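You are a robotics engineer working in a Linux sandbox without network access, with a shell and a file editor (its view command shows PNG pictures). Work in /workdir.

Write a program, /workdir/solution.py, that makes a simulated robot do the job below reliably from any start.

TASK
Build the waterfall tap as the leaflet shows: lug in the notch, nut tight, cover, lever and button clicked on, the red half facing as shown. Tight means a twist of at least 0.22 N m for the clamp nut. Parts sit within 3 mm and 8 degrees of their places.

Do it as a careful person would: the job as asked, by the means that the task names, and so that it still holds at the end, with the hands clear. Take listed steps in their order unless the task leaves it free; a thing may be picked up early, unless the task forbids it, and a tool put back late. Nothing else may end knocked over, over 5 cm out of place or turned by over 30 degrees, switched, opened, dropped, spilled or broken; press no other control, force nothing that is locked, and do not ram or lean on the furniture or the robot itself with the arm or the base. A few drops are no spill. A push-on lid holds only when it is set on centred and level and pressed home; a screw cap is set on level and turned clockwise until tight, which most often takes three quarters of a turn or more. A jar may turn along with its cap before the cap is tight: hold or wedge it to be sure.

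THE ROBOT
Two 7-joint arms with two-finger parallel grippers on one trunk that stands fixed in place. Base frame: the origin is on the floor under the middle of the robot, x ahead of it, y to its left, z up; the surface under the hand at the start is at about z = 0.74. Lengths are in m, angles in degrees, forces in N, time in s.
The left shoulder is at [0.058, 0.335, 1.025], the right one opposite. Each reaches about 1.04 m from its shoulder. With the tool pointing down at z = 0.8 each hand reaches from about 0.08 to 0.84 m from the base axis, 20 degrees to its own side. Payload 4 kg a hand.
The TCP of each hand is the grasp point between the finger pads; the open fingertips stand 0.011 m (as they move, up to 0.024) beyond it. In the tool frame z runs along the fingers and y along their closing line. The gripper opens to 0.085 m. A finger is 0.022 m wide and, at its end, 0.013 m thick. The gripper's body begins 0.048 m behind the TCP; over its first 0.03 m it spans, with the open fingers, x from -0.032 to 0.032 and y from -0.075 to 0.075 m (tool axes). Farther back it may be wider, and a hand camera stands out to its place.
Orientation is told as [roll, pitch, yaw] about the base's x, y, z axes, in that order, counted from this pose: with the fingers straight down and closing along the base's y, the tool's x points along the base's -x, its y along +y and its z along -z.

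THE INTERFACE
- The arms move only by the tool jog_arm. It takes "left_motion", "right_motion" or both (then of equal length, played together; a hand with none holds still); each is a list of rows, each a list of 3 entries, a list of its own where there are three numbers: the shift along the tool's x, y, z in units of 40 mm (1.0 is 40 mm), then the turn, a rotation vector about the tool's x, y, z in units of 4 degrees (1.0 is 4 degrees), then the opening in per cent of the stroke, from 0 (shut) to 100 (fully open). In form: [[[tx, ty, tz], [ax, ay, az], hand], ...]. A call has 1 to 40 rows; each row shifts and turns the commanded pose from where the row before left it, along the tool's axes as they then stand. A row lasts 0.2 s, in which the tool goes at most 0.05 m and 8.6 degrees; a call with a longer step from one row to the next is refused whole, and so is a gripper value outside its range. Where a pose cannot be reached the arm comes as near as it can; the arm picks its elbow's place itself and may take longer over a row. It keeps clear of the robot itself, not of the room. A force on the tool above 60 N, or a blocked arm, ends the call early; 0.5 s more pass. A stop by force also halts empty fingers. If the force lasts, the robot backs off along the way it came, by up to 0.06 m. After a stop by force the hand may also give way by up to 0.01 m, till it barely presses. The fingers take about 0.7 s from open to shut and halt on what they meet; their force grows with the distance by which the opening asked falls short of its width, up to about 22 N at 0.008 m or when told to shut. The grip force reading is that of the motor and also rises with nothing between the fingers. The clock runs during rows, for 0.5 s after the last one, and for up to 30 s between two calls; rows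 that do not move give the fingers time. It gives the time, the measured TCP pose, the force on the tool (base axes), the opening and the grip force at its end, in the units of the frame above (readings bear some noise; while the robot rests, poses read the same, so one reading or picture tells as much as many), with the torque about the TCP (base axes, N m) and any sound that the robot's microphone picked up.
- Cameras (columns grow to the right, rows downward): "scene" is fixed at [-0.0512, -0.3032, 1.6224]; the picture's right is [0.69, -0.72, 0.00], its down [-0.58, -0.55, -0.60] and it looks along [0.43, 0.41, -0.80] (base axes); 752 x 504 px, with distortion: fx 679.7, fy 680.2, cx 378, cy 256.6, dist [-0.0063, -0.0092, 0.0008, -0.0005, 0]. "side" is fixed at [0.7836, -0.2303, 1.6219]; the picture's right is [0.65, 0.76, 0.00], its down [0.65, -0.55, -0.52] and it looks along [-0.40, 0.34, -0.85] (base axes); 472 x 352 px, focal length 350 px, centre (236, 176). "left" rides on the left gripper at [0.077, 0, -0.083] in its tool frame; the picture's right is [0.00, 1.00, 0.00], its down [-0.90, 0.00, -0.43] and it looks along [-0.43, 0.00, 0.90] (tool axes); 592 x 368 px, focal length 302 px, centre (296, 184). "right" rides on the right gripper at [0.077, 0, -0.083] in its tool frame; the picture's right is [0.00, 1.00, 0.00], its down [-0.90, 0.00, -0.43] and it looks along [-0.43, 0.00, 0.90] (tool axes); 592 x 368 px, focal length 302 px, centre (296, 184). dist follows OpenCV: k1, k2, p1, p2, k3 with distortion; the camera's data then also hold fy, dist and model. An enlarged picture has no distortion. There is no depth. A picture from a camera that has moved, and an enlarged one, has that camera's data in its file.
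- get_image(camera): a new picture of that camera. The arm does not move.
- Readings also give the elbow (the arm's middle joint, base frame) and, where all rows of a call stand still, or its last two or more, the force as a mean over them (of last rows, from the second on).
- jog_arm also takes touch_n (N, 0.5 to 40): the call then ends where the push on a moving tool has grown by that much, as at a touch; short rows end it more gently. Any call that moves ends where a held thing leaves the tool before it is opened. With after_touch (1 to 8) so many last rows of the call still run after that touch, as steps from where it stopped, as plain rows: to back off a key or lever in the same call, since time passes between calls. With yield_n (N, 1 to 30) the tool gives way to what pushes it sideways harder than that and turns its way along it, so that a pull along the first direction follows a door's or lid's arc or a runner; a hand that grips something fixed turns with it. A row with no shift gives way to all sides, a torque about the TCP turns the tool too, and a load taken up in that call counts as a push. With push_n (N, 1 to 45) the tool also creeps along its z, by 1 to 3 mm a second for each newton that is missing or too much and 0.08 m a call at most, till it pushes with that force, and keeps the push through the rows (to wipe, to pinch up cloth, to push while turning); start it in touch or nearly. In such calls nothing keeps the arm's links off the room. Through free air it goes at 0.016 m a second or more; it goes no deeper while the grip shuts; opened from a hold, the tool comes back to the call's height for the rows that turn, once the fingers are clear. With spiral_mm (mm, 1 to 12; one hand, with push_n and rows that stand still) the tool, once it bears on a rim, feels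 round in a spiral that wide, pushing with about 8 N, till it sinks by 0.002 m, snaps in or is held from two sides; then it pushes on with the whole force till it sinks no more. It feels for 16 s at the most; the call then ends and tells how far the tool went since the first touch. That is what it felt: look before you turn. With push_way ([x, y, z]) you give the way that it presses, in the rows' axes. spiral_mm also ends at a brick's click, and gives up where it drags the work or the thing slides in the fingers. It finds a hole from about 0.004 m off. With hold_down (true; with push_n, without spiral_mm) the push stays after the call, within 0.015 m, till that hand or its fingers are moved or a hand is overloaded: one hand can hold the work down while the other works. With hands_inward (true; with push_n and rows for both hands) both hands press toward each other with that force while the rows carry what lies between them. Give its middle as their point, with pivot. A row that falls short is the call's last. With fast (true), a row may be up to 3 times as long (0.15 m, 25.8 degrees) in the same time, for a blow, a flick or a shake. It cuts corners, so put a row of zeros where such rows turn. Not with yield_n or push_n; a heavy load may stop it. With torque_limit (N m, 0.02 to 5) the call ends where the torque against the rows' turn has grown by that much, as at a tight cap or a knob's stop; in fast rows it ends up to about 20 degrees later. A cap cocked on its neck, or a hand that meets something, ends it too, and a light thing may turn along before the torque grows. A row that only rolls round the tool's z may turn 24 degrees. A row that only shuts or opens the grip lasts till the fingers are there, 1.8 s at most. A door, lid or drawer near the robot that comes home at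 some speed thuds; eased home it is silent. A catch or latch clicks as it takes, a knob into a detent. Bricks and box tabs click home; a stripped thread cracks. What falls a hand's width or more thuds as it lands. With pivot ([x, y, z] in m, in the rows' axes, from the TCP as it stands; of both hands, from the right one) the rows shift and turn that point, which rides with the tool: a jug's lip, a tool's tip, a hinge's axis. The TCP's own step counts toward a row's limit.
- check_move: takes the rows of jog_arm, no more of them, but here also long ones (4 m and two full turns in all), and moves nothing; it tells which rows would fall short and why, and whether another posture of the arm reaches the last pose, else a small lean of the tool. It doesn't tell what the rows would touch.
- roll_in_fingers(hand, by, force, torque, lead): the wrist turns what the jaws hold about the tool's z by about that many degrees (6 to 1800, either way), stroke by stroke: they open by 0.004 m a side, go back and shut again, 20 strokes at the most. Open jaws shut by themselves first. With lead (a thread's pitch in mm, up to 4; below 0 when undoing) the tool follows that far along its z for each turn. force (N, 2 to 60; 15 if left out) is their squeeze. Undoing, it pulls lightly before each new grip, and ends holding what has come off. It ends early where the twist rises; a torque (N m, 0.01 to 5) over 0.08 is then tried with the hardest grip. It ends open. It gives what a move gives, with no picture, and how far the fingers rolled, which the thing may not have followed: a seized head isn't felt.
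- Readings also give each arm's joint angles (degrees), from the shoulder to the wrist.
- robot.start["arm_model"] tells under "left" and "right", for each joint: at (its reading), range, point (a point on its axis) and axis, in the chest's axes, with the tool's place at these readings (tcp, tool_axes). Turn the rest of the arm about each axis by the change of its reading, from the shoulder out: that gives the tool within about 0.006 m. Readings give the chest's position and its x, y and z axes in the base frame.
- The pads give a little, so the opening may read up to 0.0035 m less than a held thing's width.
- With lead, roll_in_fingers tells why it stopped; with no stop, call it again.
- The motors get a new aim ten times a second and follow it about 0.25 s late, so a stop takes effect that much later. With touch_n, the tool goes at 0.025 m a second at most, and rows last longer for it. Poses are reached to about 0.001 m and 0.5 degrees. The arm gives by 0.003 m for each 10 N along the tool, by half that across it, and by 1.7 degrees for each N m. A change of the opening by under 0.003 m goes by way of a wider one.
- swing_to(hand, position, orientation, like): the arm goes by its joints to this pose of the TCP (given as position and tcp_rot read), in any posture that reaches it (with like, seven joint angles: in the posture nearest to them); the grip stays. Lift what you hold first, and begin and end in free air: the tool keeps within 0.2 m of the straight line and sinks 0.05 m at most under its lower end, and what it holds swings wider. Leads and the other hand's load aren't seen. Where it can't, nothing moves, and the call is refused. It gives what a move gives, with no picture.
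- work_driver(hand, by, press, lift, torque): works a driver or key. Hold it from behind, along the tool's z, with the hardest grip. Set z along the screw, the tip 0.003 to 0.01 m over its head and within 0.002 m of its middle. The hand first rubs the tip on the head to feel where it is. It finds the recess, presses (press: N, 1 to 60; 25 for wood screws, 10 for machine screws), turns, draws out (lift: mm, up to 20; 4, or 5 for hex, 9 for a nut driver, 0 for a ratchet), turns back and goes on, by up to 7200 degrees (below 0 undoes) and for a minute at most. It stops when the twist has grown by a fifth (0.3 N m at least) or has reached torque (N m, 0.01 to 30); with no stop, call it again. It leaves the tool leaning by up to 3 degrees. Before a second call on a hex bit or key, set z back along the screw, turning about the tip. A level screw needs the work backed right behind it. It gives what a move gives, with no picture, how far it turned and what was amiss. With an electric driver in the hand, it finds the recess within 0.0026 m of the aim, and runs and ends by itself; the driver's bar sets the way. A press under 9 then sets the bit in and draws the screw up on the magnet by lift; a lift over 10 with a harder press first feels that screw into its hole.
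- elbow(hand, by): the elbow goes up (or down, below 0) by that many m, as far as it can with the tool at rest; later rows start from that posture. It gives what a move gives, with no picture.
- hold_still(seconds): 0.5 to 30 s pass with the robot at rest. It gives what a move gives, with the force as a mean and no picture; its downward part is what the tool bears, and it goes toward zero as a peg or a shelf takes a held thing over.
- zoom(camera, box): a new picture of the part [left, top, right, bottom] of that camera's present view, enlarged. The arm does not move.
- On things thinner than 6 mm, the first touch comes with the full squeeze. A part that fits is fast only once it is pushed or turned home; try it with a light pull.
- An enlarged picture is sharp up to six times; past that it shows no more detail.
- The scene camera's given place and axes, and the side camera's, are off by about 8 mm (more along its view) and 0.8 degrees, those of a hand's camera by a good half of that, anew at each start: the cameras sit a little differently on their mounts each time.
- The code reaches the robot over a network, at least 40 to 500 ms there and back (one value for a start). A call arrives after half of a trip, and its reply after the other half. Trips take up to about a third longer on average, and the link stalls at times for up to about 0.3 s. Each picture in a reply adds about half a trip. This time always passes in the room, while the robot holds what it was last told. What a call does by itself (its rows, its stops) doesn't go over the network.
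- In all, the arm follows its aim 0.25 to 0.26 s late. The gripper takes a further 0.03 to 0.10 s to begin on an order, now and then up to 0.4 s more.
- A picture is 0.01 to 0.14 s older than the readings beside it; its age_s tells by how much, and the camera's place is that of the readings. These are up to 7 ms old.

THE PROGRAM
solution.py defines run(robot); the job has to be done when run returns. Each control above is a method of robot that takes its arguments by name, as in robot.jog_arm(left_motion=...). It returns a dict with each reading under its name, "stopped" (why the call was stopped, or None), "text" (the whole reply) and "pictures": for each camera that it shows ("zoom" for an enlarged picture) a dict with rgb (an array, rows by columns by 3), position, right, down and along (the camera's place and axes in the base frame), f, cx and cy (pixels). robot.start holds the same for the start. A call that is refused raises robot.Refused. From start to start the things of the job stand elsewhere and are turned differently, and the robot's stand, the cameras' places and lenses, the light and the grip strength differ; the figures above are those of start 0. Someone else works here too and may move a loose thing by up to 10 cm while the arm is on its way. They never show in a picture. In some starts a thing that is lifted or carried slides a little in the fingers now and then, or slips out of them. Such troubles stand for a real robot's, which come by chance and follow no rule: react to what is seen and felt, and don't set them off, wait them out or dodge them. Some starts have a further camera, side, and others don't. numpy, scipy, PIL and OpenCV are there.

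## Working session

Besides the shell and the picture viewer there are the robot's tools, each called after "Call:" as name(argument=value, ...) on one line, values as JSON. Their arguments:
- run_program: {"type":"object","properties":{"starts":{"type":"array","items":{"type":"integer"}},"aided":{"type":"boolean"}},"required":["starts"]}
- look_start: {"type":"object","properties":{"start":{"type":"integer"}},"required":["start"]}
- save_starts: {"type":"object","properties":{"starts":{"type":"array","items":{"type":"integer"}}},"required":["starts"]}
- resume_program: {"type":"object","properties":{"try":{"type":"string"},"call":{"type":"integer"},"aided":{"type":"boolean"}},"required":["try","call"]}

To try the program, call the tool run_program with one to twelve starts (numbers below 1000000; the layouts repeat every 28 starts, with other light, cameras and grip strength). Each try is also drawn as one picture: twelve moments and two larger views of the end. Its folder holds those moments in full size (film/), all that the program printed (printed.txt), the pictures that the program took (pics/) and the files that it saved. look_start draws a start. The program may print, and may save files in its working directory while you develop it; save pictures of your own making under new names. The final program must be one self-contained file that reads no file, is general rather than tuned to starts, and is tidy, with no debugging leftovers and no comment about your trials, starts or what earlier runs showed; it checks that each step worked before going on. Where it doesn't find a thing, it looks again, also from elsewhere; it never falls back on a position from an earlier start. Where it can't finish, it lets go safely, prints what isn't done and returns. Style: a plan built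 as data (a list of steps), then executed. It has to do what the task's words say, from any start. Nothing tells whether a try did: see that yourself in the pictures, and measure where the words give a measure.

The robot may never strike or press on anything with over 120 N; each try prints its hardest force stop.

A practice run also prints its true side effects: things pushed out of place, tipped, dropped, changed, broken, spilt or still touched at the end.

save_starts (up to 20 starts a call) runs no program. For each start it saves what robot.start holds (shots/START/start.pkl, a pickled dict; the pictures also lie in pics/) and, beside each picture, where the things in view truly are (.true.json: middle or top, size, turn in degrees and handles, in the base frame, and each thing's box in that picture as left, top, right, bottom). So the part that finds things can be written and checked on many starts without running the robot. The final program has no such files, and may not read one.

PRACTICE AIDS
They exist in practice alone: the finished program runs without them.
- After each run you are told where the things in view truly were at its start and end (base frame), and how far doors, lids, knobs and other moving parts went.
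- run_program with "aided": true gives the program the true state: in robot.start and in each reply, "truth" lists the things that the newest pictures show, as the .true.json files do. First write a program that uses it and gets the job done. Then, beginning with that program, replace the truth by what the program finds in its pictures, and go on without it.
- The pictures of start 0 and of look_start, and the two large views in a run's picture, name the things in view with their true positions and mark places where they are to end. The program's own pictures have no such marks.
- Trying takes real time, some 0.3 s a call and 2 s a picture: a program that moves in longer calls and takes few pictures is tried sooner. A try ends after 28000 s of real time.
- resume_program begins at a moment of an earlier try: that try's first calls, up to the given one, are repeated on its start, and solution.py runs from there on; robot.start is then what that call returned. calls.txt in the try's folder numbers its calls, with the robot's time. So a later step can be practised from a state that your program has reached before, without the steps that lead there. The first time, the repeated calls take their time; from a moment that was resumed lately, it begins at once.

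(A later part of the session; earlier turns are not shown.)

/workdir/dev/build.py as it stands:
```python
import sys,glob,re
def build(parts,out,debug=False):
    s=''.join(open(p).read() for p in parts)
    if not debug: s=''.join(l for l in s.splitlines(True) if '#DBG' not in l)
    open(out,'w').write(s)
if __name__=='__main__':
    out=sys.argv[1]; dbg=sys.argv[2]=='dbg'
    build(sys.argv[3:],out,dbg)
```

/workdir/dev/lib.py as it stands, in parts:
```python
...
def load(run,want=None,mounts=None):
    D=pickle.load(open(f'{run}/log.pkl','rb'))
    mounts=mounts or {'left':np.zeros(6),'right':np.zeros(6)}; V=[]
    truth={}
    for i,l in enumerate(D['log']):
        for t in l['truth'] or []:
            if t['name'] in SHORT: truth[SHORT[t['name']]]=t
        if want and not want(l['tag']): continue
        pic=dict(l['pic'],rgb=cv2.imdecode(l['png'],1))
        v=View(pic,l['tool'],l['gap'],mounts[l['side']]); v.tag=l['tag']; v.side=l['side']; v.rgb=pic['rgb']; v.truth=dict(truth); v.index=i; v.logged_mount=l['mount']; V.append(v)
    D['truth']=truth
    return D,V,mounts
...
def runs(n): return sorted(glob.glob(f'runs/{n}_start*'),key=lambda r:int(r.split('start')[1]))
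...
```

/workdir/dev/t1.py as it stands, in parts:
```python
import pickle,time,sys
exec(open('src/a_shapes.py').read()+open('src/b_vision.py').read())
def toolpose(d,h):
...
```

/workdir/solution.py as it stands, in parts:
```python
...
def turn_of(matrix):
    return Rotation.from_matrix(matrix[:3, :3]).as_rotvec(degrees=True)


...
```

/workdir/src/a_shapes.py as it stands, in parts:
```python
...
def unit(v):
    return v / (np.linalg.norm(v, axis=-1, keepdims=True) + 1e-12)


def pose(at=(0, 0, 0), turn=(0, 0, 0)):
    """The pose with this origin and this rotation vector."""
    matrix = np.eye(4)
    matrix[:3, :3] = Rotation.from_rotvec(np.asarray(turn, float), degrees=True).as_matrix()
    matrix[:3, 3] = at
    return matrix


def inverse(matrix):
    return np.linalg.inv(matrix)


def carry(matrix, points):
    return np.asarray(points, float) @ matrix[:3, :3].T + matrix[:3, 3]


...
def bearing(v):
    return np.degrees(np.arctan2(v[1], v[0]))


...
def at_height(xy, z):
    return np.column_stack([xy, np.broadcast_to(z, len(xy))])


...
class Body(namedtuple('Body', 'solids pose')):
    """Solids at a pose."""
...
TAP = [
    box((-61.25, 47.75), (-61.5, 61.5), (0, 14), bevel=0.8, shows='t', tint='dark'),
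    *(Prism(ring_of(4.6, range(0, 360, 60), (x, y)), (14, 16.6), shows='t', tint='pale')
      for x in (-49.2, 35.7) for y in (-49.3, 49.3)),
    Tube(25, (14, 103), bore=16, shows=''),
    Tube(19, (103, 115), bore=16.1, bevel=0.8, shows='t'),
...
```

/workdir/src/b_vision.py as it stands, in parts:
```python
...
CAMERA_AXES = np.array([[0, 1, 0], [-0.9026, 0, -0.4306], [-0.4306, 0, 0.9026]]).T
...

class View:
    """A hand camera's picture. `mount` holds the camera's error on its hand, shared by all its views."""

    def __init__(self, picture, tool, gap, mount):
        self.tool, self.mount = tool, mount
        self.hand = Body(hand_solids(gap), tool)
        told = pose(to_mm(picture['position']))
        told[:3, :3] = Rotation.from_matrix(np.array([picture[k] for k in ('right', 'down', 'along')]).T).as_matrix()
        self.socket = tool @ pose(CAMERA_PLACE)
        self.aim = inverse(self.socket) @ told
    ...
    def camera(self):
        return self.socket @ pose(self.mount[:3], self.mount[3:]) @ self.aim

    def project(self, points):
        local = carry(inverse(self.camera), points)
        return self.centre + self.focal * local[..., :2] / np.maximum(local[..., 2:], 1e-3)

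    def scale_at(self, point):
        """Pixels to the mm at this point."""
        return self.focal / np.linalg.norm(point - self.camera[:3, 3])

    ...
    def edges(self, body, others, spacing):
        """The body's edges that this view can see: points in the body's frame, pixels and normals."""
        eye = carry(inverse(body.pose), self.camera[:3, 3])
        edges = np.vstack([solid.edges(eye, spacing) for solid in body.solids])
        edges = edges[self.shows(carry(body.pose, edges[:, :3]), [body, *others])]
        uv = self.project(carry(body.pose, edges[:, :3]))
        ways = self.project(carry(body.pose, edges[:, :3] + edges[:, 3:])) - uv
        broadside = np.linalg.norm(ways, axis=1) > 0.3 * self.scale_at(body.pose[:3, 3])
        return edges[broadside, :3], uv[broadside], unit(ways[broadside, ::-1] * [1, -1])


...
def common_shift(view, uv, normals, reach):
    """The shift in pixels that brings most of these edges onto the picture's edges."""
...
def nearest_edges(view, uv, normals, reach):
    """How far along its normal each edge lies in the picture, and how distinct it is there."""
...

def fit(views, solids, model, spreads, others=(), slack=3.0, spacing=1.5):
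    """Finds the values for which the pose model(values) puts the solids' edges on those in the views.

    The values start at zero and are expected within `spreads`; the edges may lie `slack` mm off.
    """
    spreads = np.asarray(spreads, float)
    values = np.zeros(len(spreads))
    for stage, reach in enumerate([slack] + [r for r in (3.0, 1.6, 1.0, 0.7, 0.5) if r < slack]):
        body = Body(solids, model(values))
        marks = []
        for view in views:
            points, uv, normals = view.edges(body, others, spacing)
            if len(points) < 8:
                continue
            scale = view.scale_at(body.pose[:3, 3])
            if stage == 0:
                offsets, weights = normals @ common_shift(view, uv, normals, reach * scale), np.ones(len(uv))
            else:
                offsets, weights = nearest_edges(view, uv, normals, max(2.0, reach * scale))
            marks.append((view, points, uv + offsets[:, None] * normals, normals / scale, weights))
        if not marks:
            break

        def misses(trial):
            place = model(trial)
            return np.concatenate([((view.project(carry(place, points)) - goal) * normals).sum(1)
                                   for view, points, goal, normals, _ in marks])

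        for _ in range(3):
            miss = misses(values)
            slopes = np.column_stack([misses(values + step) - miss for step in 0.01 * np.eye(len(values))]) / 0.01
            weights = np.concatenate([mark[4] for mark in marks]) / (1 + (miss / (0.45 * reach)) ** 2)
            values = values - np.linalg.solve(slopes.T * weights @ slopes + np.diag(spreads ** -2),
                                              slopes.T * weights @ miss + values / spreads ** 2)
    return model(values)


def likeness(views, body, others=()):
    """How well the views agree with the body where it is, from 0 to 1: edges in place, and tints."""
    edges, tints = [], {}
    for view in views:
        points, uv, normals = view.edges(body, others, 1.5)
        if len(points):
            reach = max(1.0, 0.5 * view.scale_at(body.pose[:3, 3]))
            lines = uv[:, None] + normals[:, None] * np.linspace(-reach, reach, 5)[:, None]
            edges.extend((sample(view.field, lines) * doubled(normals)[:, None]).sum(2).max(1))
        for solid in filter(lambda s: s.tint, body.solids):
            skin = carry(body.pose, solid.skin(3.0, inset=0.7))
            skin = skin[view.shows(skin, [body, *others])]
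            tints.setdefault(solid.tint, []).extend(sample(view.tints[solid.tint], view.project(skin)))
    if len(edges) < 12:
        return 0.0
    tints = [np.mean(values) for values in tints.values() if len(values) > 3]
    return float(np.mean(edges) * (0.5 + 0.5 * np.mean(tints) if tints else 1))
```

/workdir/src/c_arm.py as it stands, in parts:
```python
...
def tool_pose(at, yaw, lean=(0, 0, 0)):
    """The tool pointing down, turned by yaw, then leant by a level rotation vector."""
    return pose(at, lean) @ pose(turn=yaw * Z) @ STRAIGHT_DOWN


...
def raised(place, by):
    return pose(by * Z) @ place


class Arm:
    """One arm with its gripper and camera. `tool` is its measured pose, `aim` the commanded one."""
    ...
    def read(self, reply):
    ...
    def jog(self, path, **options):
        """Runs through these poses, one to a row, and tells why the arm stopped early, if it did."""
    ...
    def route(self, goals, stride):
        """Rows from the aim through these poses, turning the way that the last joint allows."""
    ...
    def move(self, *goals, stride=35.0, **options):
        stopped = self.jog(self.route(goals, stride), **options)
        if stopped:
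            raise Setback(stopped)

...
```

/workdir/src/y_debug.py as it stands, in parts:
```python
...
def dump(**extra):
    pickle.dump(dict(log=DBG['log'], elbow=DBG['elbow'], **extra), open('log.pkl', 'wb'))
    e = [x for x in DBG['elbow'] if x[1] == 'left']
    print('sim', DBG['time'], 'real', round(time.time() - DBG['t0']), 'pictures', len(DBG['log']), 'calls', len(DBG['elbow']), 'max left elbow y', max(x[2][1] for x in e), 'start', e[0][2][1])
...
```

View /workdir/v/a.png

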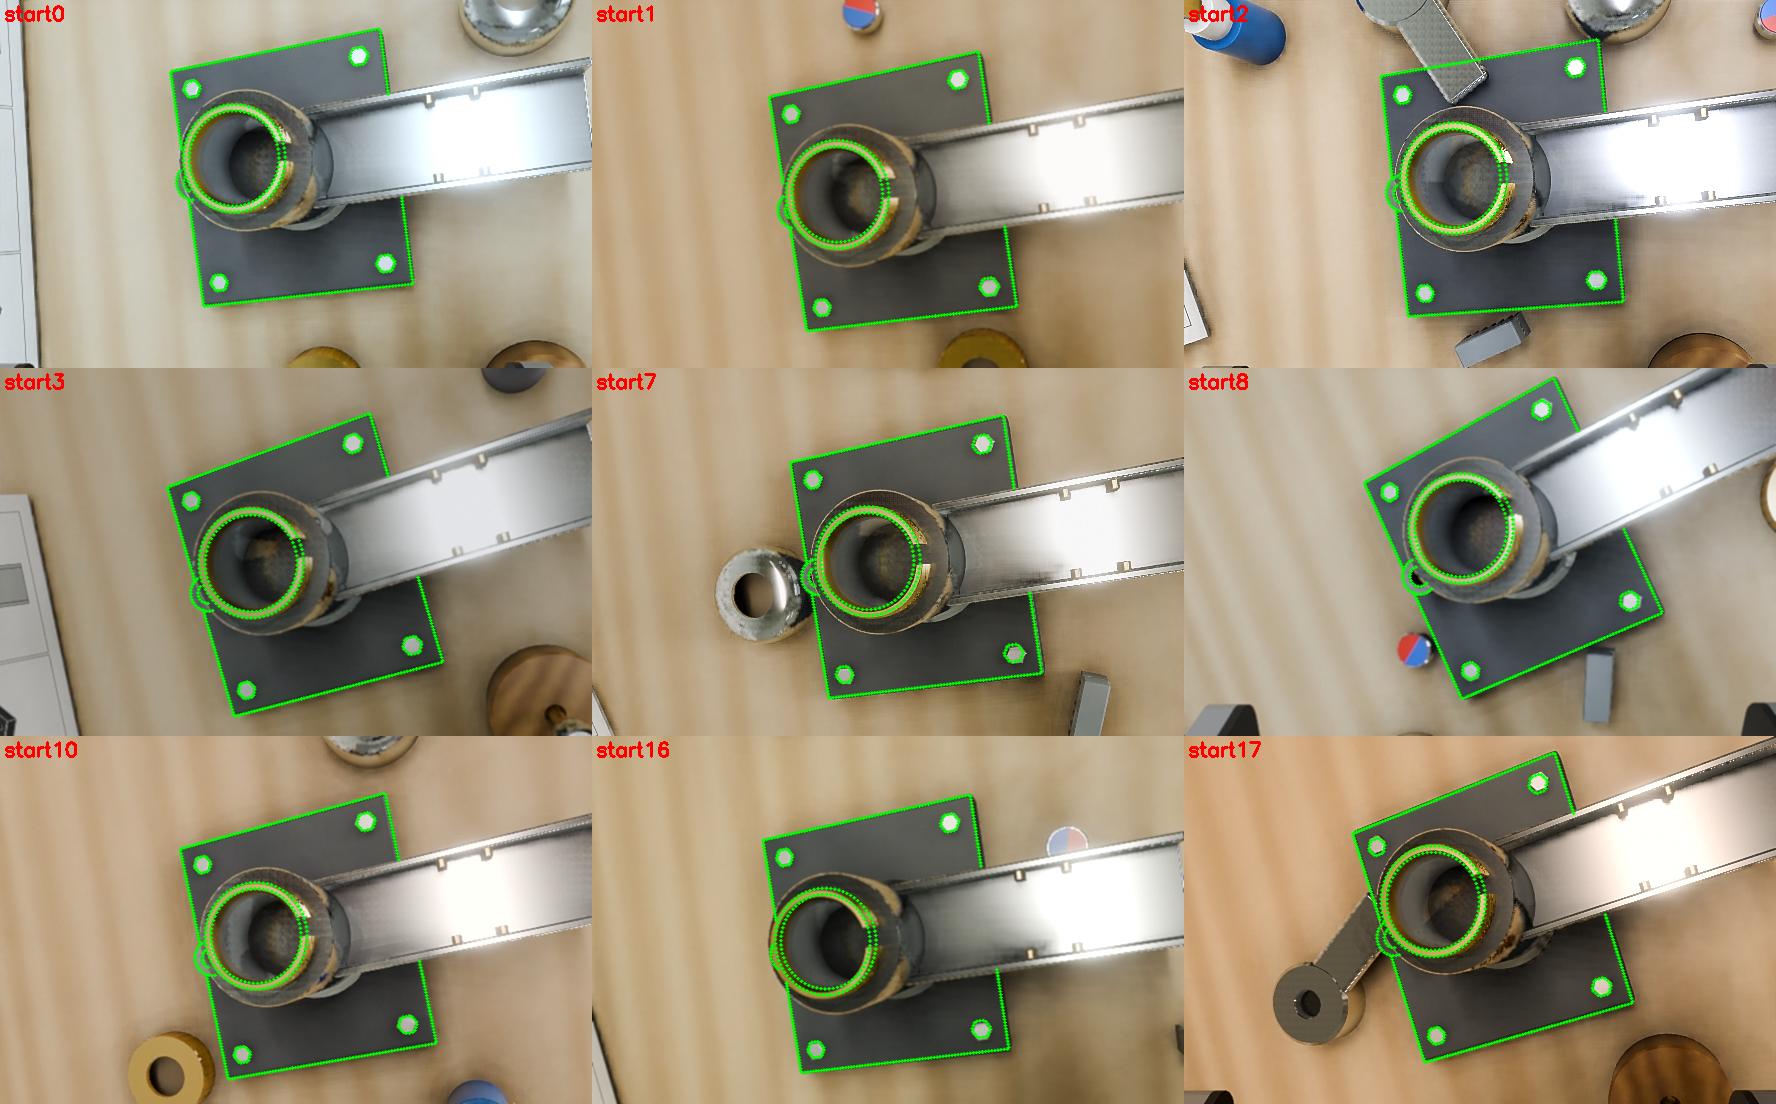

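```bash
cd /workdir; cat > dev/t3.py <<'E'
exec(open('dev/lib.py').read())
C=pickle.load(open('dev/cal017.pkl','rb'))
def shift(v,solids,T,others,slack=2.0):
    A=v.camera[:3,:3]
    P=fit([v],solids,lambda x:pose(A[:,0]*x[0]+A[:,1]*x[1])@T,[3,3],others,slack=slack,spacing=1.0)
    return (A.T@(P[:3,3]-T[:3,3]))[:2]
for r in ['runs/017_start16','runs/017_start7','runs/017_start1']:
    T,M=C[r]; D,V,M=load(r,lambda t:t=='cal',M)
    print(r)
    for v in V:
        tap=[Body(TAP,T)]
        print(v.side[0],D['log'][v.index]['pic']['age_s'],round(v.focal),'plate',shift(v,TAP[:1],T,tap),'bolts',*[shift(v,[b],T,tap) for b in TAP[1:5]],'collar',shift(v,TAP[6:7],T,tap,3))
E
python3 dev/t3.py; grep -n "" runs/017_start16/calls.txt | sed -n 13,30p
```

```text
runs/017_start16
l 0.025 576 plate [0.8  0.09] bolts [0.65 0.64] [-0.13  0.32] [0.7 0.1] [-0.54 -0.07] collar [-1.05  0.75]
l 0.048 647 plate [-0.02 -0.25] bolts [-0.23  0.67] [-0.09 -0.21] [0.2  1.21] [ 0.35 -0.18] collar [-1.54  1.07]
l 0.039 826 plate [-0.06 -0.05] bolts [0.23 0.03] [ 0.8 -0.9] [0.63 0.64] [ 1.56 -0.17] collar [-0.77  0.68]
l 0.019 627 plate [-0.91  0.1 ] bolts [-0.81 -1.04] [ 0.25 -0.79] [-0.98 -0.53] [-0.15  0.12] collar [-2.16  0.36]
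l 0.022 555 plate [0.03 0.27] bolts [-0.32 -0.49] [0.13 0.49] [-1.26 -0.07] [-1.39  0.89] collar [-1.8   1.01]
r 0.046 578 plate [0.12 0.01] bolts [0.13 0.34] [-0.07  0.39] [0.21 0.23] [-0.01  0.2 ] collar [ 0.05 -0.04]
r 0.036 645 plate [-0.22  0.19] bolts [0.29 0.05] [0. 0.] [ 0.24 -0.2 ] [0. 0.] collar [-0.   -0.51]
r 0.04 828 plate [0.23 0.05] bolts [-0.1   0.33] [0.27 0.73] [-0.38  0.61] [0.02 1.05] collar [-0.1  0.5]
r 0.033 628 plate [-0.   -0.04] bolts [-0.41 -0.09] [-0.03 -0.31] [0. 0.] [ 0.01 -0.06] collar [ 0.   -0.14]
r 0.023 558 plate [-0.17 -0.53] bolts [-0.19  0.41] [-0.07  0.28] [-0.13  0.83] [-0.06  0.28] collar [-0.03  0.02]
runs/017_start7
l 0.044 580 plate [0.46 0.77] bolts [0.95 0.17] [0.18 0.49] [ 1.32 -0.04] [ 0.17 -0.24] collar [0.43 0.41]
l 0.031 644 plate [ 0.1  -0.15] bolts [0.38 0.86] [ 0.23 -0.22] [1.16 0.81] [ 1.08 -0.17] collar [0.41 0.37]
l 0.022 826 plate [0.   0.13] bolts [-0.65 -0.1 ] [ 0.04 -1.13] [0.07 0.52] [ 0.79 -0.33] collar [0.19 0.4 ]
l 0.026 627 plate [-0.23 -0.18] bolts [-0.2  -0.81] [ 0.78 -0.85] [0. 0.] [0.62 0.1 ] collar [-0.02  0.23]
l 0.036 555 plate [ 0.   -0.01] bolts [ 0.79 -1.18] [ 0.96 -0.09] [-0.29 -0.93] [0. 0.] collar [-0.15  0.17]
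r 0.019 581 plate [-0.18  0.36] bolts [0.52 0.25] [-0.45  0.3 ] [ 0.81 -0.55] [-0.19 -0.74] collar [ 0.13 -0.19]
r 0.036 649 plate [ 0.57 -0.07] bolts [ 0.54 -0.39] [0. 0.] [ 0.08 -0.9 ] [-0.55 -0.03] collar [-0.07  0.19]
r 0.033 822 plate [0.06 0.09] bolts [ 0.2  -1.14] [ 0.61 -0.07] [-0.67 -0.76] [-0.3   0.24] collar [-0.27  0.07]
r 0.02 627 plate [-0.02 -0.54] bolts [-0.31 -0.66] [ 0.68 -0.54] [0. 0.] [ 0.49 -0.06] collar [0.2  0.12]
r 0.038 554 plate [-0.49  0.21] bolts [-0.32  0.46] [ 0.33 -0.49] [0. 0.] [0.97 0.04] collar [0.68 0.46]
runs/017_start1
l 0.108 578 plate [-0.18 -0.3 ] bolts [ 0.28 -0.27] [-0.51 -0.08] [ 0.4  -0.11] [-0.31 -0.36] collar [-0.32  0.25]
l 0.132 645 plate [ 0.1  -0.12] bolts [-0.21  0.23] [ 0.1  -0.45] [0.33 0.69] [ 0.6  -0.17] collar [-0.01  0.54]
l 0.13 822 plate [-0.05  0.12] bolts [-0.72 -0.11] [-0.08 -1.11] [-0.25  0.73] [ 0.78 -0.33] collar [-0.16  0.49]
l 0.128 620 plate [ 0.51 -0.46] bolts [-0.05 -1.27] [ 0.6  -0.72] [0. 0.] [ 0.13 -0.45] collar [-0.16 -0.27]
l 0.109 554 plate [0.86 0.39] bolts [ 0.76 -0.48] [0.58 0.16] [ 0.09 -0.54] [0. 0.] collar [-0.    0.24]
r 0.12 578 plate [-0.34  1.49] bolts [1.05 0.76] [-1.34  1.67] [ 1.3  -0.84] [-1.86 -0.47] collar [0.03 1.45]
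r 0.128 647 plate [-0.54  1.1 ] bolts [-0.06  0.34] [-1.66  2.03] [-0.88 -0.51] [-2.39  1.85] collar [0.69 2.42]
r 0.125 826 plate [-0.05 -0.07] bolts [-0.65 -2.2 ] [ 0.66 -0.56] [-2.15 -0.64] [-0.64  0.65] collar [-0.19  0.87]
r 0.119 623 plate [ 0.85 -0.06] bolts [-1.1   0.52] [ 1.51 -0.03] [0. 0.] [1.57 0.94] collar [0.76 1.75]
r 0.134 555 plate [1.55 0.7 ] bolts [-0.01  1.69] [ 1.09 -0.51] [0. 0.] [3.1  0.54] collar [1.31 0.34]
13:13 27.2 s jog_arm
14:14 32.6 s jog_arm
15:15 32.8 s zoom
16:16 36.0 s jog_arm
17:17 36.2 s zoom
18:18 38.8 s jog_arm
19:19 38.9 s zoom
20:20 41.5 s jog_arm
21:21 41.7 s zoom
22:22 45.0 s jog_arm
23:23 45.1 s zoom
24:24 47.7 s jog_arm
25:25 47.9 s zoom
26:26 50.2 s jog_arm
27:27 50.4 s zoom
28:28 52.2 s jog_arm
29:29 52.4 s zoom
30:30 54.1 s jog_arm
```

```bash
cd /workdir; cat > dev/t2.py <<'E'
exec(open('dev/lib.py').read())
def calib(V,M,tap,zs=3,verbose=False):
    def model(x):
        M['left'][:],M['right'][:]=x[4:10],x[10:]
        return pose(x[:3])@tap@pose(turn=x[3]*Z)
    return fit(V,TAP,model,[20,20,zs,5]+2*[8,8,8,1,1,1],slack=16,spacing=2.0)
def one(r):
    D,V,M=load(r,lambda t:t=='cal'); t=time.time()
    T=calib(V,M,D['tap'])
    print(r[9:],T[:3,3],round(bearing(T[:3,0])%360,2),M['left'],M['right'],np.array([likeness([v],Body(TAP,T)) for v in V]),round(time.time()-t,1),flush=True)
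    return r,(T,M)
if __name__=='__main__':
  from multiprocessing import Pool
  cv2.setNumThreads(1)
  out=dict(Pool(2).map(one,runs('017'),1)); pickle.dump(out,open('dev/cal017.pkl','wb'))
E
python3 - <<'E'
s=open('src/b_vision.py').read()
a=s.index("def fit("); b=s.index("def likeness")
s=s[:a]+'''def fit(views, solids, model, spreads, others=(), slack=3.0, spacing=1.5):
    """Finds the values for which the pose model(values) puts the solids' edges on those in the views.

    The values start at zero and are expected within `spreads`; the edges may lie `slack` mm off.
    The whole outline is shifted into place first, then each solid's, then each bit of edge.
    """
    spreads = np.asarray(spreads, float)
    values = np.zeros(len(spreads))
    stages = [('whole', slack)] + [('solid', r) for r in (5.0, 3.0, 2.0) if r < slack / 3]
    for grain, reach in stages + [('edge', r) for r in (1.6, 1.2, 0.9, 0.7, 0.5, 0.5)]:
        body = Body(solids, model(values))
        marks = []
        for view in views:
            points, uv, normals, owners = view.edges(body, others, spacing)
            scale = view.scale_at(body.pose[:3, 3])
            if len(points) < 8:
                continue
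            if grain == 'edge':
                offsets, weights = nearest_edges(view, uv, normals, max(2.0, reach * scale))
            else:
                offsets, weights = np.zeros((2, len(uv)))
                for group in [owners == i for i in set(owners)] if grain == 'solid' else [owners >= 0]:
                    offsets[group] = normals[group] @ common_shift(view, uv[group], normals[group], reach * scale)
                    weights[group] = min(1.0, 30 / group.sum()) * (group.sum() >= 8)
            marks.append((view, points, uv + offsets[:, None] * normals, normals / scale, weights))
        if not marks:
            break

        def misses(trial):
            place = model(trial)
            return np.concatenate([((view.project(carry(place, points)) - goal) * normals).sum(1)
                                   for view, points, goal, normals, _ in marks])

        for _ in range(2):
            miss = misses(values)
            slopes = np.column_stack([misses(values + step) - miss for step in 0.01 * np.eye(len(values))]) / 0.01
            change = np.zeros(len(values))
            for _ in range(6):
                weights = np.concatenate([mark[4] for mark in marks]) / (1 + ((miss + slopes @ change) / (0.4 * reach)) ** 2)
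                weights *= 1 if grain != 'edge' else 4
                change = -np.linalg.solve(slopes.T * weights @ slopes + np.diag(spreads ** -2),
                                          slopes.T * weights @ miss + values / spreads ** 2)
            values = values + change
    return model(values)


'''+s[b:]
s=s.replace('''        """The body's edges that this view can see: points in the body's frame, pixels and normals."""
        eye = carry(inverse(body.pose), self.camera[:3, 3])
        edges = np.vstack([solid.edges(eye, spacing) for solid in body.solids])
''','''        """The body's edges that this view can see: points in its frame, pixels, normals and solids' numbers."""
        eye = carry(inverse(body.pose), self.camera[:3, 3])
        edges = np.vstack([at_height(solid.edges(eye, spacing), i) for i, solid in enumerate(body.solids)])
''').replace("edges[:, :3] + edges[:, 3:])) - uv","edges[:, :3] + edges[:, 3:6])) - uv").replace("unit(ways[broadside, ::-1] * [1, -1])","unit(ways[broadside, ::-1] * [1, -1]), edges[broadside, 6]").replace("points, uv, normals = view.edges(body, others, 1.5)","points, uv, normals, _ = view.edges(body, others, 1.5)")
open('src/b_vision.py','w').write(s)
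E
export OMP_NUM_THREADS=1 OPENBLAS_NUM_THREADS=1; python3 dev/t2.py;  python3 dev/t3.py
```

```text
start1 [454.94  19.42  -0.46] 180.6 [ 1.21 -1.18  6.27  0.05  0.25 -0.55] [-4.68 -6.79 12.19  0.19  0.03 -0.95] [0.79 0.8  0.77 0.82 0.82 0.72 0.76 0.81 0.79 0.78] 8.1
start0 [455.3   19.62  -0.01] 180.26 [-1.    3.91 -0.2  -0.2   0.51 -0.22] [-0.49 -0.02  0.59 -0.86  0.31  0.07] [0.82 0.8  0.83 0.84 0.83 0.79 0.76 0.73 0.74 0.83] 8.6
start3 [405.07 -29.96   0.02] 180.13 [-2.69 -2.96  6.34  0.04  0.71 -0.18] [ 1.22 -3.98 -0.46 -0.06 -0.37 -0.34] [0.8  0.8  0.83 0.85 0.82 0.8  0.75 0.81 0.79 0.82] 7.3
start2 [504.6   19.6    0.28] 180.01 [-3.87 -3.34  6.38 -0.25 -0.03  0.03] [ 2.66 -5.39  7.12  0.09 -0.07  0.06] [0.75 0.78 0.81 0.8  0.8  0.76 0.72 0.78 0.75 0.78] 8.1
start7 [455.23  19.6    0.61] 179.97 [-2.09 -4.58  6.17  0.29 -0.24  0.07] [ 0.57  2.94  2.59  0.63 -0.29 -0.28] [0.78 0.79 0.83 0.79 0.82 0.8  0.75 0.83 0.8  0.8 ] 7.5
start8 [ 405.38 -130.74   -0.41] 180.08 [-8.08 -2.89  4.79  0.17 -0.12  0.17] [-0.55 -5.39  0.02  0.01  0.03 -0.28] [0.79 0.82 0.82 0.81 0.82 0.81 0.75 0.84 0.78 0.83] 8.0
start10 [404.7   19.42   0.64] 179.96 [ 1.79 -0.21  0.63  0.28  0.55 -0.07] [ 2.77 -0.25 -2.54  0.03  0.11  0.19] [0.8  0.79 0.83 0.81 0.85 0.79 0.77 0.71 0.77 0.8 ] 7.5
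start16 [655.23 -80.71  -0.67] 180.19 [ 2.52  4.57  6.54 -0.15  0.24  0.32] [-1.74 -0.35  1.88  0.2   0.29 -0.5 ] [0.79 0.82 0.86 0.78 0.75 0.81 0.71 0.8  0.78 0.82] 7.8
start17 [455.16 -79.75  -0.06] 179.85 [-6.53  0.43  6.42  0.1  -0.07  0.18] [ 5.78 -0.8  -4.94 -0.04  0.19 -0.24] [0.77 0.76 0.8  0.75 0.74 0.8  0.7  0.8  0.72 0.79] 7.1
start19 [555.57  20.16   0.38] 179.9 [ 1.66 -2.46 -1.43  0.21 -0.41 -0.52] [-1.15  1.59  7.19  0.68  0.42  0.28] [0.8  0.81 0.85 0.87 0.79 0.78 0.75 0.84 0.78 0.83] 7.2
start22 [405.75 -79.97   0.56] 180.5 [-0.24  3.01  6.34 -0.29  0.31 -0.33] [-1.47 -2.1  -1.09 -0.29 -0.16 -0.3 ] [0.77 0.76 0.82 0.81 0.8  0.76 0.69 0.81 0.71 0.79] 6.5
start23 [554.52  19.7    0.62] 180.29 [ 2.89  6.18 -0.76 -0.42 -0.11  0.11] [-3.83 -2.82  2.3  -0.5   0.15 -0.34] [0.8  0.8  0.84 0.84 0.8  0.81 0.77 0.76 0.78 0.81] 6.6
runs/017_start16
l 0.025 576 plate [0.5  0.01] bolts [0.42 0.04] [0.34 0.19] [0.47 0.11] [0.31 0.08] collar [ 0.47 -0.43]
l 0.048 647 plate [ 0.24 -0.1 ] bolts [-0.02 -0.  ] [ 0.05 -0.27] [0.05 0.11] [ 0.07 -0.22] collar [ 0.   -0.04]
l 0.039 826 plate [ 0.03 -0.06] bolts [-0.27  0.46] [-0.02  0.03] [-0.04  0.65] [0.29 0.23] collar [-0.26  0.51]
l 0.019 627 plate [ 0.09 -1.51] bolts [-0.2  -1.17] [ 0.07 -1.17] [-0.22 -1.06] [ 0.04 -1.01] collar [-0.32 -1.01]
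l 0.022 555 plate [0.17 1.18] bolts [0.12 0.25] [0.16 0.22] [0.18 0.25] [-0.88  0.78] collar [-0.06 -0.  ]
r 0.046 578 plate [0.2 0.7] bolts [0.   0.35] [-0.23  0.45] [0.06 0.21] [-0.2   0.22] collar [-0.06  0.02]
r 0.036 645 plate [-0.23  0.35] bolts [0.32 0.21] [0. 0.] [0.24 0.  ] [0. 0.] collar [-0.01 -0.21]
r 0.04 828 plate [ 0.01 -0.14] bolts [-0.02  0.38] [0.37 0.78] [-0.31  0.71] [0.14 1.13] collar [0.09 0.61]
r 0.033 628 plate [ 0.04 -0.07] bolts [-0.42 -0.07] [ 0.01 -0.34] [0. 0.] [ 0.09 -0.03] collar [ 0.02 -0.11]
r 0.023 558 plate [-0.13 -0.81] bolts [-0.08  0.16] [-0.01  0.05] [0.02 0.66] [0.08 0.02] collar [ 0.13 -0.13]
runs/017_start7
l 0.044 580 plate [-0.1   0.25] bolts [-0.03 -0.18] [0.38 0.17] [0.05 0.54] [0.06 0.44] collar [-0.01  0.25]
l 0.031 644 plate [ 0.05 -0.07] bolts [ 0.04 -0.08] [-0.05 -0.25] [ 0.03 -0.09] [ 0.03 -0.06] collar [0.19 0.1 ]
l 0.022 826 plate [ 0.56 -0.47] bolts [-0.75 -0.03] [-0.49 -0.47] [-0.45  0.15] [-0.23 -0.15] collar [-0.3   0.28]
l 0.026 627 plate [ 0.05 -0.05] bolts [-0.25 -0.83] [-0.21 -1.01] [0. 0.] [-0.29 -0.89] collar [-0.2  -0.56]
l 0.036 555 plate [ 0.15 -0.69] bolts [ 0.05 -0.08] [-0.04 -0.16] [-0.06 -0.1 ] [0. 0.] collar [-0.2   0.22]
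r 0.019 581 plate [-0.03 -0.06] bolts [0.06 0.6 ] [-0.22  0.48] [ 0.19 -0.12] [-0.11 -0.11] collar [-0.13 -0.28]
r 0.036 649 plate [ 0.11 -0.18] bolts [0.56 0.2 ] [0. 0.] [-0.01 -0.24] [0.11 0.33] collar [-0.12  0.13]
r 0.033 822 plate [-0.83 -0.2 ] bolts [ 0.18 -0.09] [0.53 0.47] [-0.21  0.19] [0.02 0.72] collar [-0.13  0.45]
r 0.02 627 plate [-0.26 -0.05] bolts [ 0.1  -0.26] [ 0.42 -0.25] [0. 0.] [ 0.36 -0.1 ] collar [ 0.25 -0.29]
r 0.038 554 plate [ 0.21 -1.16] bolts [0.07 0.6 ] [0.39 0.14] [0. 0.] [0.54 0.28] collar [0.48 0.2 ]
runs/017_start1
l 0.108 578 plate [-0.34 -0.13] bolts [-0.36 -0.41] [-0.45  0.47] [-0.15  0.46] [-0.27  0.3 ] collar [0.09 0.15]
l 0.132 645 plate [-0.13  0.  ] bolts [-0.45  0.07] [-0.29 -0.23] [-0.2   0.31] [-0.11 -0.08] collar [-0.12  0.39]
l 0.13 822 plate [0.13 0.08] bolts [-1.56  0.86] [-0.96  0.24] [-1.03  1.63] [-0.37  0.64] collar [-0.42  1.09]
l 0.128 620 plate [ 0.14 -0.12] bolts [-0.44 -1.11] [ 0.04 -0.67] [0. 0.] [-0.21 -0.77] collar [ 0.09 -0.47]
l 0.109 554 plate [-0.12 -0.69] bolts [0.09 0.16] [0.01 0.28] [-0.07  0.09] [0. 0.] collar [0.13 0.15]
r 0.12 578 plate [ 0.05 -0.56] bolts [ 0.12 -0.73] [-1.27 -0.18] [ 0.19 -1.62] [-1.47 -1.48] collar [-0.71 -0.74]
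r 0.128 647 plate [-1.9  -0.88] bolts [ 0.06 -0.07] [-1.06  0.96] [-0.43 -1.08] [-1.36  0.07] collar [-0.28 -0.01]
r 0.125 826 plate [0.01 0.02] bolts [-0.01 -1.61] [ 0.82 -0.51] [-0.7  -0.73] [0.04 0.09] collar [-0.23 -0.13]
r 0.119 623 plate [-0.48 -1.  ] bolts [-0.85 -0.69] [ 0.29 -0.96] [-0.96 -0.11] [ 0.41 -0.33] collar [0.06 0.29]
r 0.134 555 plate [0.18 0.12] bolts [0.54 0.03] [ 0.99 -0.89] [0. 0.] [ 1.71 -0.16] collar [0.89 0.28]
```

```bash
cd /workdir; python3 - <<'E'
s=open('src/b_vision.py').read()
s=s.replace('''        return self.socket @ pose(self.mount[:3], self.mount[3:]) @ self.aim
''','''        return self.socket @ camera_error(self.mount) @ self.aim
''').replace('''class View:
''','''def camera_error(mount):
    """The camera's shift and turn on its hand, and the error of its focal length in per cent."""
    lens = np.eye(4)
    lens[:3, :3] += 0.01 * mount[6] * np.outer(CAMERA_AXES[:, 2], CAMERA_AXES[:, 2])
    return pose(mount[:3], mount[3:6]) @ lens


class View:
''')
open('src/b_vision.py','w').write(s)
s=open('src/c_arm.py').read()
s=s.replace("np.zeros(6)","np.zeros(7)").replace("@ pose(self.mount[:3], self.mount[3:])","@ camera_error(self.mount)")
open('src/c_arm.py','w').write(s)
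E
sed -i 's/np.zeros(6)/np.zeros(7)/g' dev/lib.py; sed -i 's/x\[4:10\],x\[10:\]/x[4:11],x[11:]/; s/8,8,8,1,1,1/8,8,8,1,1,1,2/' dev/t2.py; export OMP_NUM_THREADS=1 OPENBLAS_NUM_THREADS=1; python3 dev/t2.py;  python3 dev/t3.py
```

```text
start1 [454.98  19.32  -0.15] 180.74 [ 2.17 -1.46  3.48  0.04  0.3  -0.65  0.76] [-0.45 -8.4  -0.42  0.01  0.27 -1.36  4.99] [0.8  0.79 0.77 0.82 0.82 0.72 0.76 0.79 0.75 0.77] 8.6
start0 [455.26  19.5   -0.19] 180.32 [ 0.98  3.94 -4.55 -0.18  0.54 -0.3   1.83] [-4.15  1.46  5.91 -0.53  0.57 -0.01 -2.17] [0.82 0.8  0.8  0.83 0.83 0.79 0.77 0.78 0.75 0.81] 9.9
start2 [504.61  19.56   0.35] 180.09 [-2.08 -3.15  2.07 -0.2   0.02  0.01  1.65] [-0.12 -4.59 13.71  0.3  -0.18  0.07 -2.72] [0.76 0.78 0.79 0.8  0.79 0.76 0.73 0.79 0.75 0.78] 6.0
start3 [405.05 -29.93  -0.22] 180.11 [ 0.29 -3.01  1.31  0.02  0.61 -0.18  2.2 ] [ 1.19 -3.96 -0.18 -0.06 -0.36 -0.33 -0.02] [0.8  0.8  0.8  0.85 0.83 0.8  0.75 0.81 0.78 0.82] 6.7
start7 [455.21  19.59   0.63] 179.99 [-1.71 -4.5   5.25  0.32 -0.23  0.05  0.34] [-1.26  3.09  6.27  0.67 -0.28 -0.29 -1.47] [0.78 0.79 0.83 0.79 0.82 0.81 0.76 0.83 0.8  0.8 ] 7.0
start8 [ 405.4  -130.69   -0.53] 179.87 [-6.77 -2.76  1.1   0.11 -0.    0.4   1.65] [-3.26 -4.21  5.59  0.19  0.05 -0.04 -2.38] [0.8  0.8  0.8  0.78 0.82 0.81 0.76 0.86 0.79 0.83] 7.5
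start10 [404.7   19.45   0.49] 179.87 [ 4.31 -0.03 -5.21  0.28  0.58  0.    2.36] [ 2.92 -0.06 -2.78  0.04  0.12  0.26  0.14] [0.79 0.79 0.79 0.81 0.84 0.79 0.77 0.71 0.77 0.8 ] 7.8
start16 [655.21 -80.72  -0.66] 180.25 [ 3.61  4.62  2.69 -0.12  0.38  0.27  1.37] [-1.05 -0.47 -1.73  0.21  0.51 -0.57  1.38] [0.8  0.82 0.87 0.78 0.77 0.82 0.71 0.82 0.78 0.83] 6.9
start17 [455.26 -79.76  -0.51] 180.0 [-8.16  0.46  9.65  0.14 -0.03  0.06 -1.41] [ 3.85 -0.83 -0.3   0.01  0.16 -0.38 -1.65] [0.78 0.75 0.8  0.76 0.73 0.8  0.7  0.81 0.71 0.78] 7.5
start19 [555.58  20.14   0.26] 179.9 [ 3.28 -2.48 -5.04  0.21 -0.38 -0.57  1.48] [-2.65  1.97 10.91  0.75  0.38  0.38 -1.46] [0.8  0.82 0.83 0.87 0.8  0.78 0.75 0.83 0.78 0.84] 6.7
start22 [405.89 -80.05  -0.12] 180.61 [-2.47  2.91 11.35 -0.28  0.33 -0.44 -1.79] [-3.81 -2.21  4.82 -0.28 -0.18 -0.42 -2.28] [0.77 0.75 0.82 0.81 0.78 0.77 0.7  0.81 0.72 0.78] 7.7
start23 [554.53  19.65   0.41] 180.29 [ 5.12  6.43 -5.08 -0.37 -0.12  0.09  1.81] [-7.72 -2.31  7.68 -0.38  0.45 -0.38 -2.24] [0.8  0.8  0.81 0.84 0.81 0.81 0.78 0.8  0.78 0.78] 7.3
runs/017_start16
l 0.025 576 plate [ 0.5  -0.12] bolts [0.35 0.07] [0.36 0.09] [ 0.6 -0. ] [ 0.22 -0.09] collar [ 0.5  -0.24]
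l 0.048 647 plate [ 0.38 -0.25] bolts [ 0.04 -0.22] [ 0.1  -0.35] [0.   0.01] [ 0.08 -0.29] collar [-0.1   0.06]
l 0.039 826 plate [-0.01  0.12] bolts [-0.09  0.33] [-0.05  0.09] [-0.07  0.33] [0.05 0.18] collar [-0.3   0.44]
l 0.019 627 plate [ 0.13 -1.6 ] bolts [-0.14 -1.26] [ 0.1  -1.25] [-0.12 -1.25] [ 0.02 -1.18] collar [-0.37 -0.7 ]
l 0.022 555 plate [0.16 0.86] bolts [ 0.23 -0.04] [0.13 0.17] [0.01 0.03] [-0.9   0.61] collar [-0.03  0.21]
r 0.046 578 plate [0.18 0.49] bolts [-0.12  0.16] [-0.2   0.16] [0.07 0.  ] [-0.24  0.08] collar [-0.08  0.09]
r 0.036 645 plate [-0.38  0.21] bolts [0.23 0.04] [0. 0.] [ 0.2  -0.18] [0. 0.] collar [ 0.02 -0.28]
r 0.04 828 plate [0.13 0.04] bolts [-0.02  0.26] [0.08 0.51] [-0.08  0.41] [0.02 0.56] collar [0.04 0.39]
r 0.033 628 plate [-0.01 -0.16] bolts [-0.27 -0.33] [ 0.01 -0.47] [0. 0.] [-0.03 -0.32] collar [ 0.05 -0.01]
r 0.023 558 plate [-0.04  0.73] bolts [-0.08 -0.01] [-0.13 -0.13] [-0.12  0.43] [ 0.07 -0.17] collar [0.13 0.09]
runs/017_start7
l 0.044 580 plate [-0.11  0.25] bolts [-0.05 -0.17] [0.37 0.19] [0.07 0.52] [0.04 0.42] collar [0.04 0.25]
l 0.031 644 plate [ 0.04 -0.06] bolts [ 0.03 -0.09] [-0.07 -0.23] [ 0.  -0.1] [ 0.   -0.05] collar [0.18 0.1 ]
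l 0.022 826 plate [ 0.49 -0.37] bolts [-0.76  0.01] [-0.55 -0.4 ] [-0.53  0.14] [-0.35 -0.1 ] collar [-0.34  0.27]
l 0.026 627 plate [ 0.06 -0.07] bolts [-0.25 -0.85] [-0.2  -1.03] [0. 0.] [-0.3  -0.92] collar [-0.18 -0.53]
l 0.036 555 plate [ 0.17 -0.76] bolts [ 0.09 -0.16] [-0.04 -0.18] [-0.09 -0.15] [0. 0.] collar [-0.17  0.08]
r 0.019 581 plate [-0.03 -0.02] bolts [0.12 0.58] [-0.28  0.48] [ 0.14 -0.02] [-0.06 -0.03] collar [-0.08 -0.15]
r 0.036 649 plate [ 0.06 -0.14] bolts [0.65 0.06] [0. 0.] [ 0.04 -0.18] [0.06 0.32] collar [-0.13  0.11]
r 0.033 822 plate [0.11 0.51] bolts [ 0.14 -0.63] [0.75 0.08] [-0.54 -0.27] [-0.07  0.54] collar [-0.14  0.38]
r 0.02 627 plate [-0.16 -0.06] bolts [ 0.07 -0.28] [ 0.43 -0.25] [0. 0.] [ 0.45 -0.1 ] collar [ 0.36 -0.52]
r 0.038 554 plate [ 0.19 -1.  ] bolts [0.03 0.6 ] [0.43 0.3 ] [0. 0.] [0.47 0.36] collar [0.42 0.16]
runs/017_start1
l 0.108 578 plate [-0.32 -0.21] bolts [-0.3 -0.5] [-0.49  0.33] [0.06 0.23] [-0.33 -0.05] collar [0.09 0.14]
l 0.132 645 plate [-0.02 -0.  ] bolts [-0.38  0.11] [-0.15 -0.26] [-0.06  0.47] [ 0.11 -0.08] collar [-0.17  0.56]
l 0.13 822 plate [0.09 0.06] bolts [-1.55  0.79] [-0.94  0.18] [-1.08  1.53] [-0.43  0.66] collar [-0.5   1.05]
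l 0.128 620 plate [ 0.17 -0.21] bolts [-0.42 -1.24] [ 0.17 -0.67] [0. 0.] [-0.19 -0.7 ] collar [-0.03 -0.21]
l 0.109 554 plate [0.2  0.64] bolts [ 0.13 -0.33] [-0.04  0.15] [-0.34 -0.34] [0. 0.] collar [0.01 0.01]
r 0.12 578 plate [ 0.07 -0.64] bolts [ 0.1  -0.71] [-0.8   0.05] [ 0.18 -1.72] [-1.69 -1.16] collar [ 0.06 -0.38]
r 0.128 647 plate [-1.04 -0.03] bolts [-0.35  0.15] [-0.75  0.63] [-0.75 -0.97] [-0.98  0.37] collar [-0.1   0.14]
r 0.125 826 plate [ 0.56 -0.31] bolts [-0.19 -0.18] [0.13 0.08] [0.28 0.68] [0.56 0.16] collar [-0.25  0.1 ]
r 0.119 623 plate [-0.38 -0.96] bolts [-0.62 -0.2 ] [ 0.31 -0.87] [-0.08 -0.36] [ 0.39 -0.52] collar [0.08 1.37]
r 0.134 555 plate [0.07 0.02] bolts [0.74 0.58] [ 0.41 -0.91] [0. 0.] [ 1.67 -0.2 ] collar [-0.02  0.17]
```

```bash
cd /workdir; cat > dev/t4.py <<'E'
exec(open('dev/lib.py').read())
for r in ['runs/017_start16','runs/017_start1']:
    D,V,M=load(r,lambda t:t in('cal','survey'))
    for v in V:
        A=np.eye(4);A[:3,:3]=CAMERA_AXES
        print(v.side[0],v.tag,v.aim[:3,3],turn_of(inverse(A)@v.aim))
E
python3 dev/t4.py; grep -n "zoom\|go(\|fine\|still" runs/006_start0/solution.py | tail -12
```

```text
l survey [ 0.19  0.15 -0.43] [-0.02 -0.07  0.07]
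r survey [ 0.13  0.12 -0.05] [-0.06  0.06 -0.06]
l survey [-0.81 -0.09 -0.01] [0.08 0.03 0.07]
r survey [-0.58  1.07  0.66] [-0.   -0.07  0.07]
l survey [ 0.57  0.06 -0.16] [-0.2  -0.    0.03]
r survey [ 0.65  0.55 -0.34] [-0.1   0.02 -0.03]
l cal [ 0.5   0.01 -0.41] [ 0.21 -0.07  0.02]
l cal [ 0.11 -0.36 -0.72] [0.07 0.05 0.04]
l cal [ 0.   -0.29 -1.16] [-0.06  0.05 -0.12]
l cal [-0.02  0.01 -0.47] [-0.04  0.05 -0.01]
l cal [-1.33  0.82 -1.7 ] [-0.06  0.07  0.14]
r cal [-0.41 -0.38 -0.6 ] [-0.04  0.05  0.08]
r cal [-0.45  0.16 -0.7 ] [ 0.02  0.04 -0.09]
r cal [-0.37  1.04  0.14] [-0.09  0.04  0.05]
r cal [ 0.62  0.26 -0.88] [0.01 0.08 0.02]
r cal [-0.05  0.03 -0.17] [-0.09  0.1  -0.08]
l survey [ 0.41  0.45 -0.51] [0.11 0.01 0.05]
r survey [-0.28  0.42 -0.62] [-0.    0.   -0.08]
l survey [-0.41 -0.18 -0.09] [-0.02 -0.08 -0.02]
r survey [-0.55  0.16 -0.7 ] [0.02 0.05 0.02]
l survey [ 0.42  0.12 -0.39] [-0.09 -0.06 -0.02]
r survey [-0.19  0.36 -0.61] [-0.04  0.02  0.01]
l cal [ 0.03 -0.41 -0.17] [ 0.04  0.03 -0.04]
l cal [ 0.05 -0.07 -0.46] [-0.01  0.02  0.03]
l cal [ 0.23 -0.1  -1.87] [ 0.09  0.02 -0.14]
l cal [-0.18  0.21 -0.56] [ 0.03 -0.04  0.04]
l cal [-0.5   0.27 -0.27] [ 0.05 -0.05 -0.07]
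r cal [ 0.37 -0.22 -0.64] [ 0.03 -0.04 -0.07]
r cal [-0.5   0.06 -0.9 ] [-0.02 -0.11  0.08]
r cal [-0.86 -0.06 -0.47] [-0.03  0.05  0.01]
r cal [-0.52  0.21 -0.59] [-0.02  0.03 -0.03]
r cal [-0.1   1.45 -0.31] [ 0.01 -0.02  0.2 ]
26:    def go(s,h,p,R,step=0.045,ang=8,**k):
36:    def zoom_at(s,h,P,z=4,name=None):
42:        r=s.r.zoom(camera=h,box=[int(round(u-w)),int(round(v-hh)),int(round(u+w)),int(round(v+hh))])
43:        pic=r['pictures']['zoom']
51:    r=b.go('right',[0.35,-0.4,1.07],down(0))
53:    b.go(h,[0.465,0.035,1.0],down(0))
62:        b.go(h,p,R); b.brief(h,name)
63:        for Q,z in zs: b.zoom_at(h,Q,z,name)
```

```bash
cd /workdir; cat > dev/probe.py <<'E'


def run(robot):
    a = Arm(robot, 'left')
    def settle(name):
        out = [inverse(a.aim) @ a.tool]
        for i in range(4):
            a.read(robot.hold_still(seconds=0.5)); out.append(inverse(a.aim) @ a.tool)
        print(name, ' | '.join(f'{o[:3,3].round(1)} {turn_of(o).round(1)}' for o in (out[0], out[1], out[2], out[4])))
    A, B = tool_pose((450, 50, 250), 60), tool_pose((380, 200, 200), 200)
    for k in range(2):
        for g in (A, B):
            a.move(g); settle('plain ')
    for k in range(2):
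        for g in (A, B):
            a.jog(a.route([g], 35) + [g] * 3); settle('still3')
    for k in range(2):
        for g in (A, B):
            a.jog(a.route([g], 35) + [g] * 8); settle('still8')
    for k in range(2):
        for g in (A, B):
            a.jog(a.route([raised(g, 6)], 35) + [raised(g, 6 - i) for i in range(1, 7)]); settle('creep6')
E
python3 dev/build.py solution.py dbg src/a_shapes.py src/b_vision.py src/c_arm.py src/y_debug.py dev/probe.py
```

```text
(no output)
```

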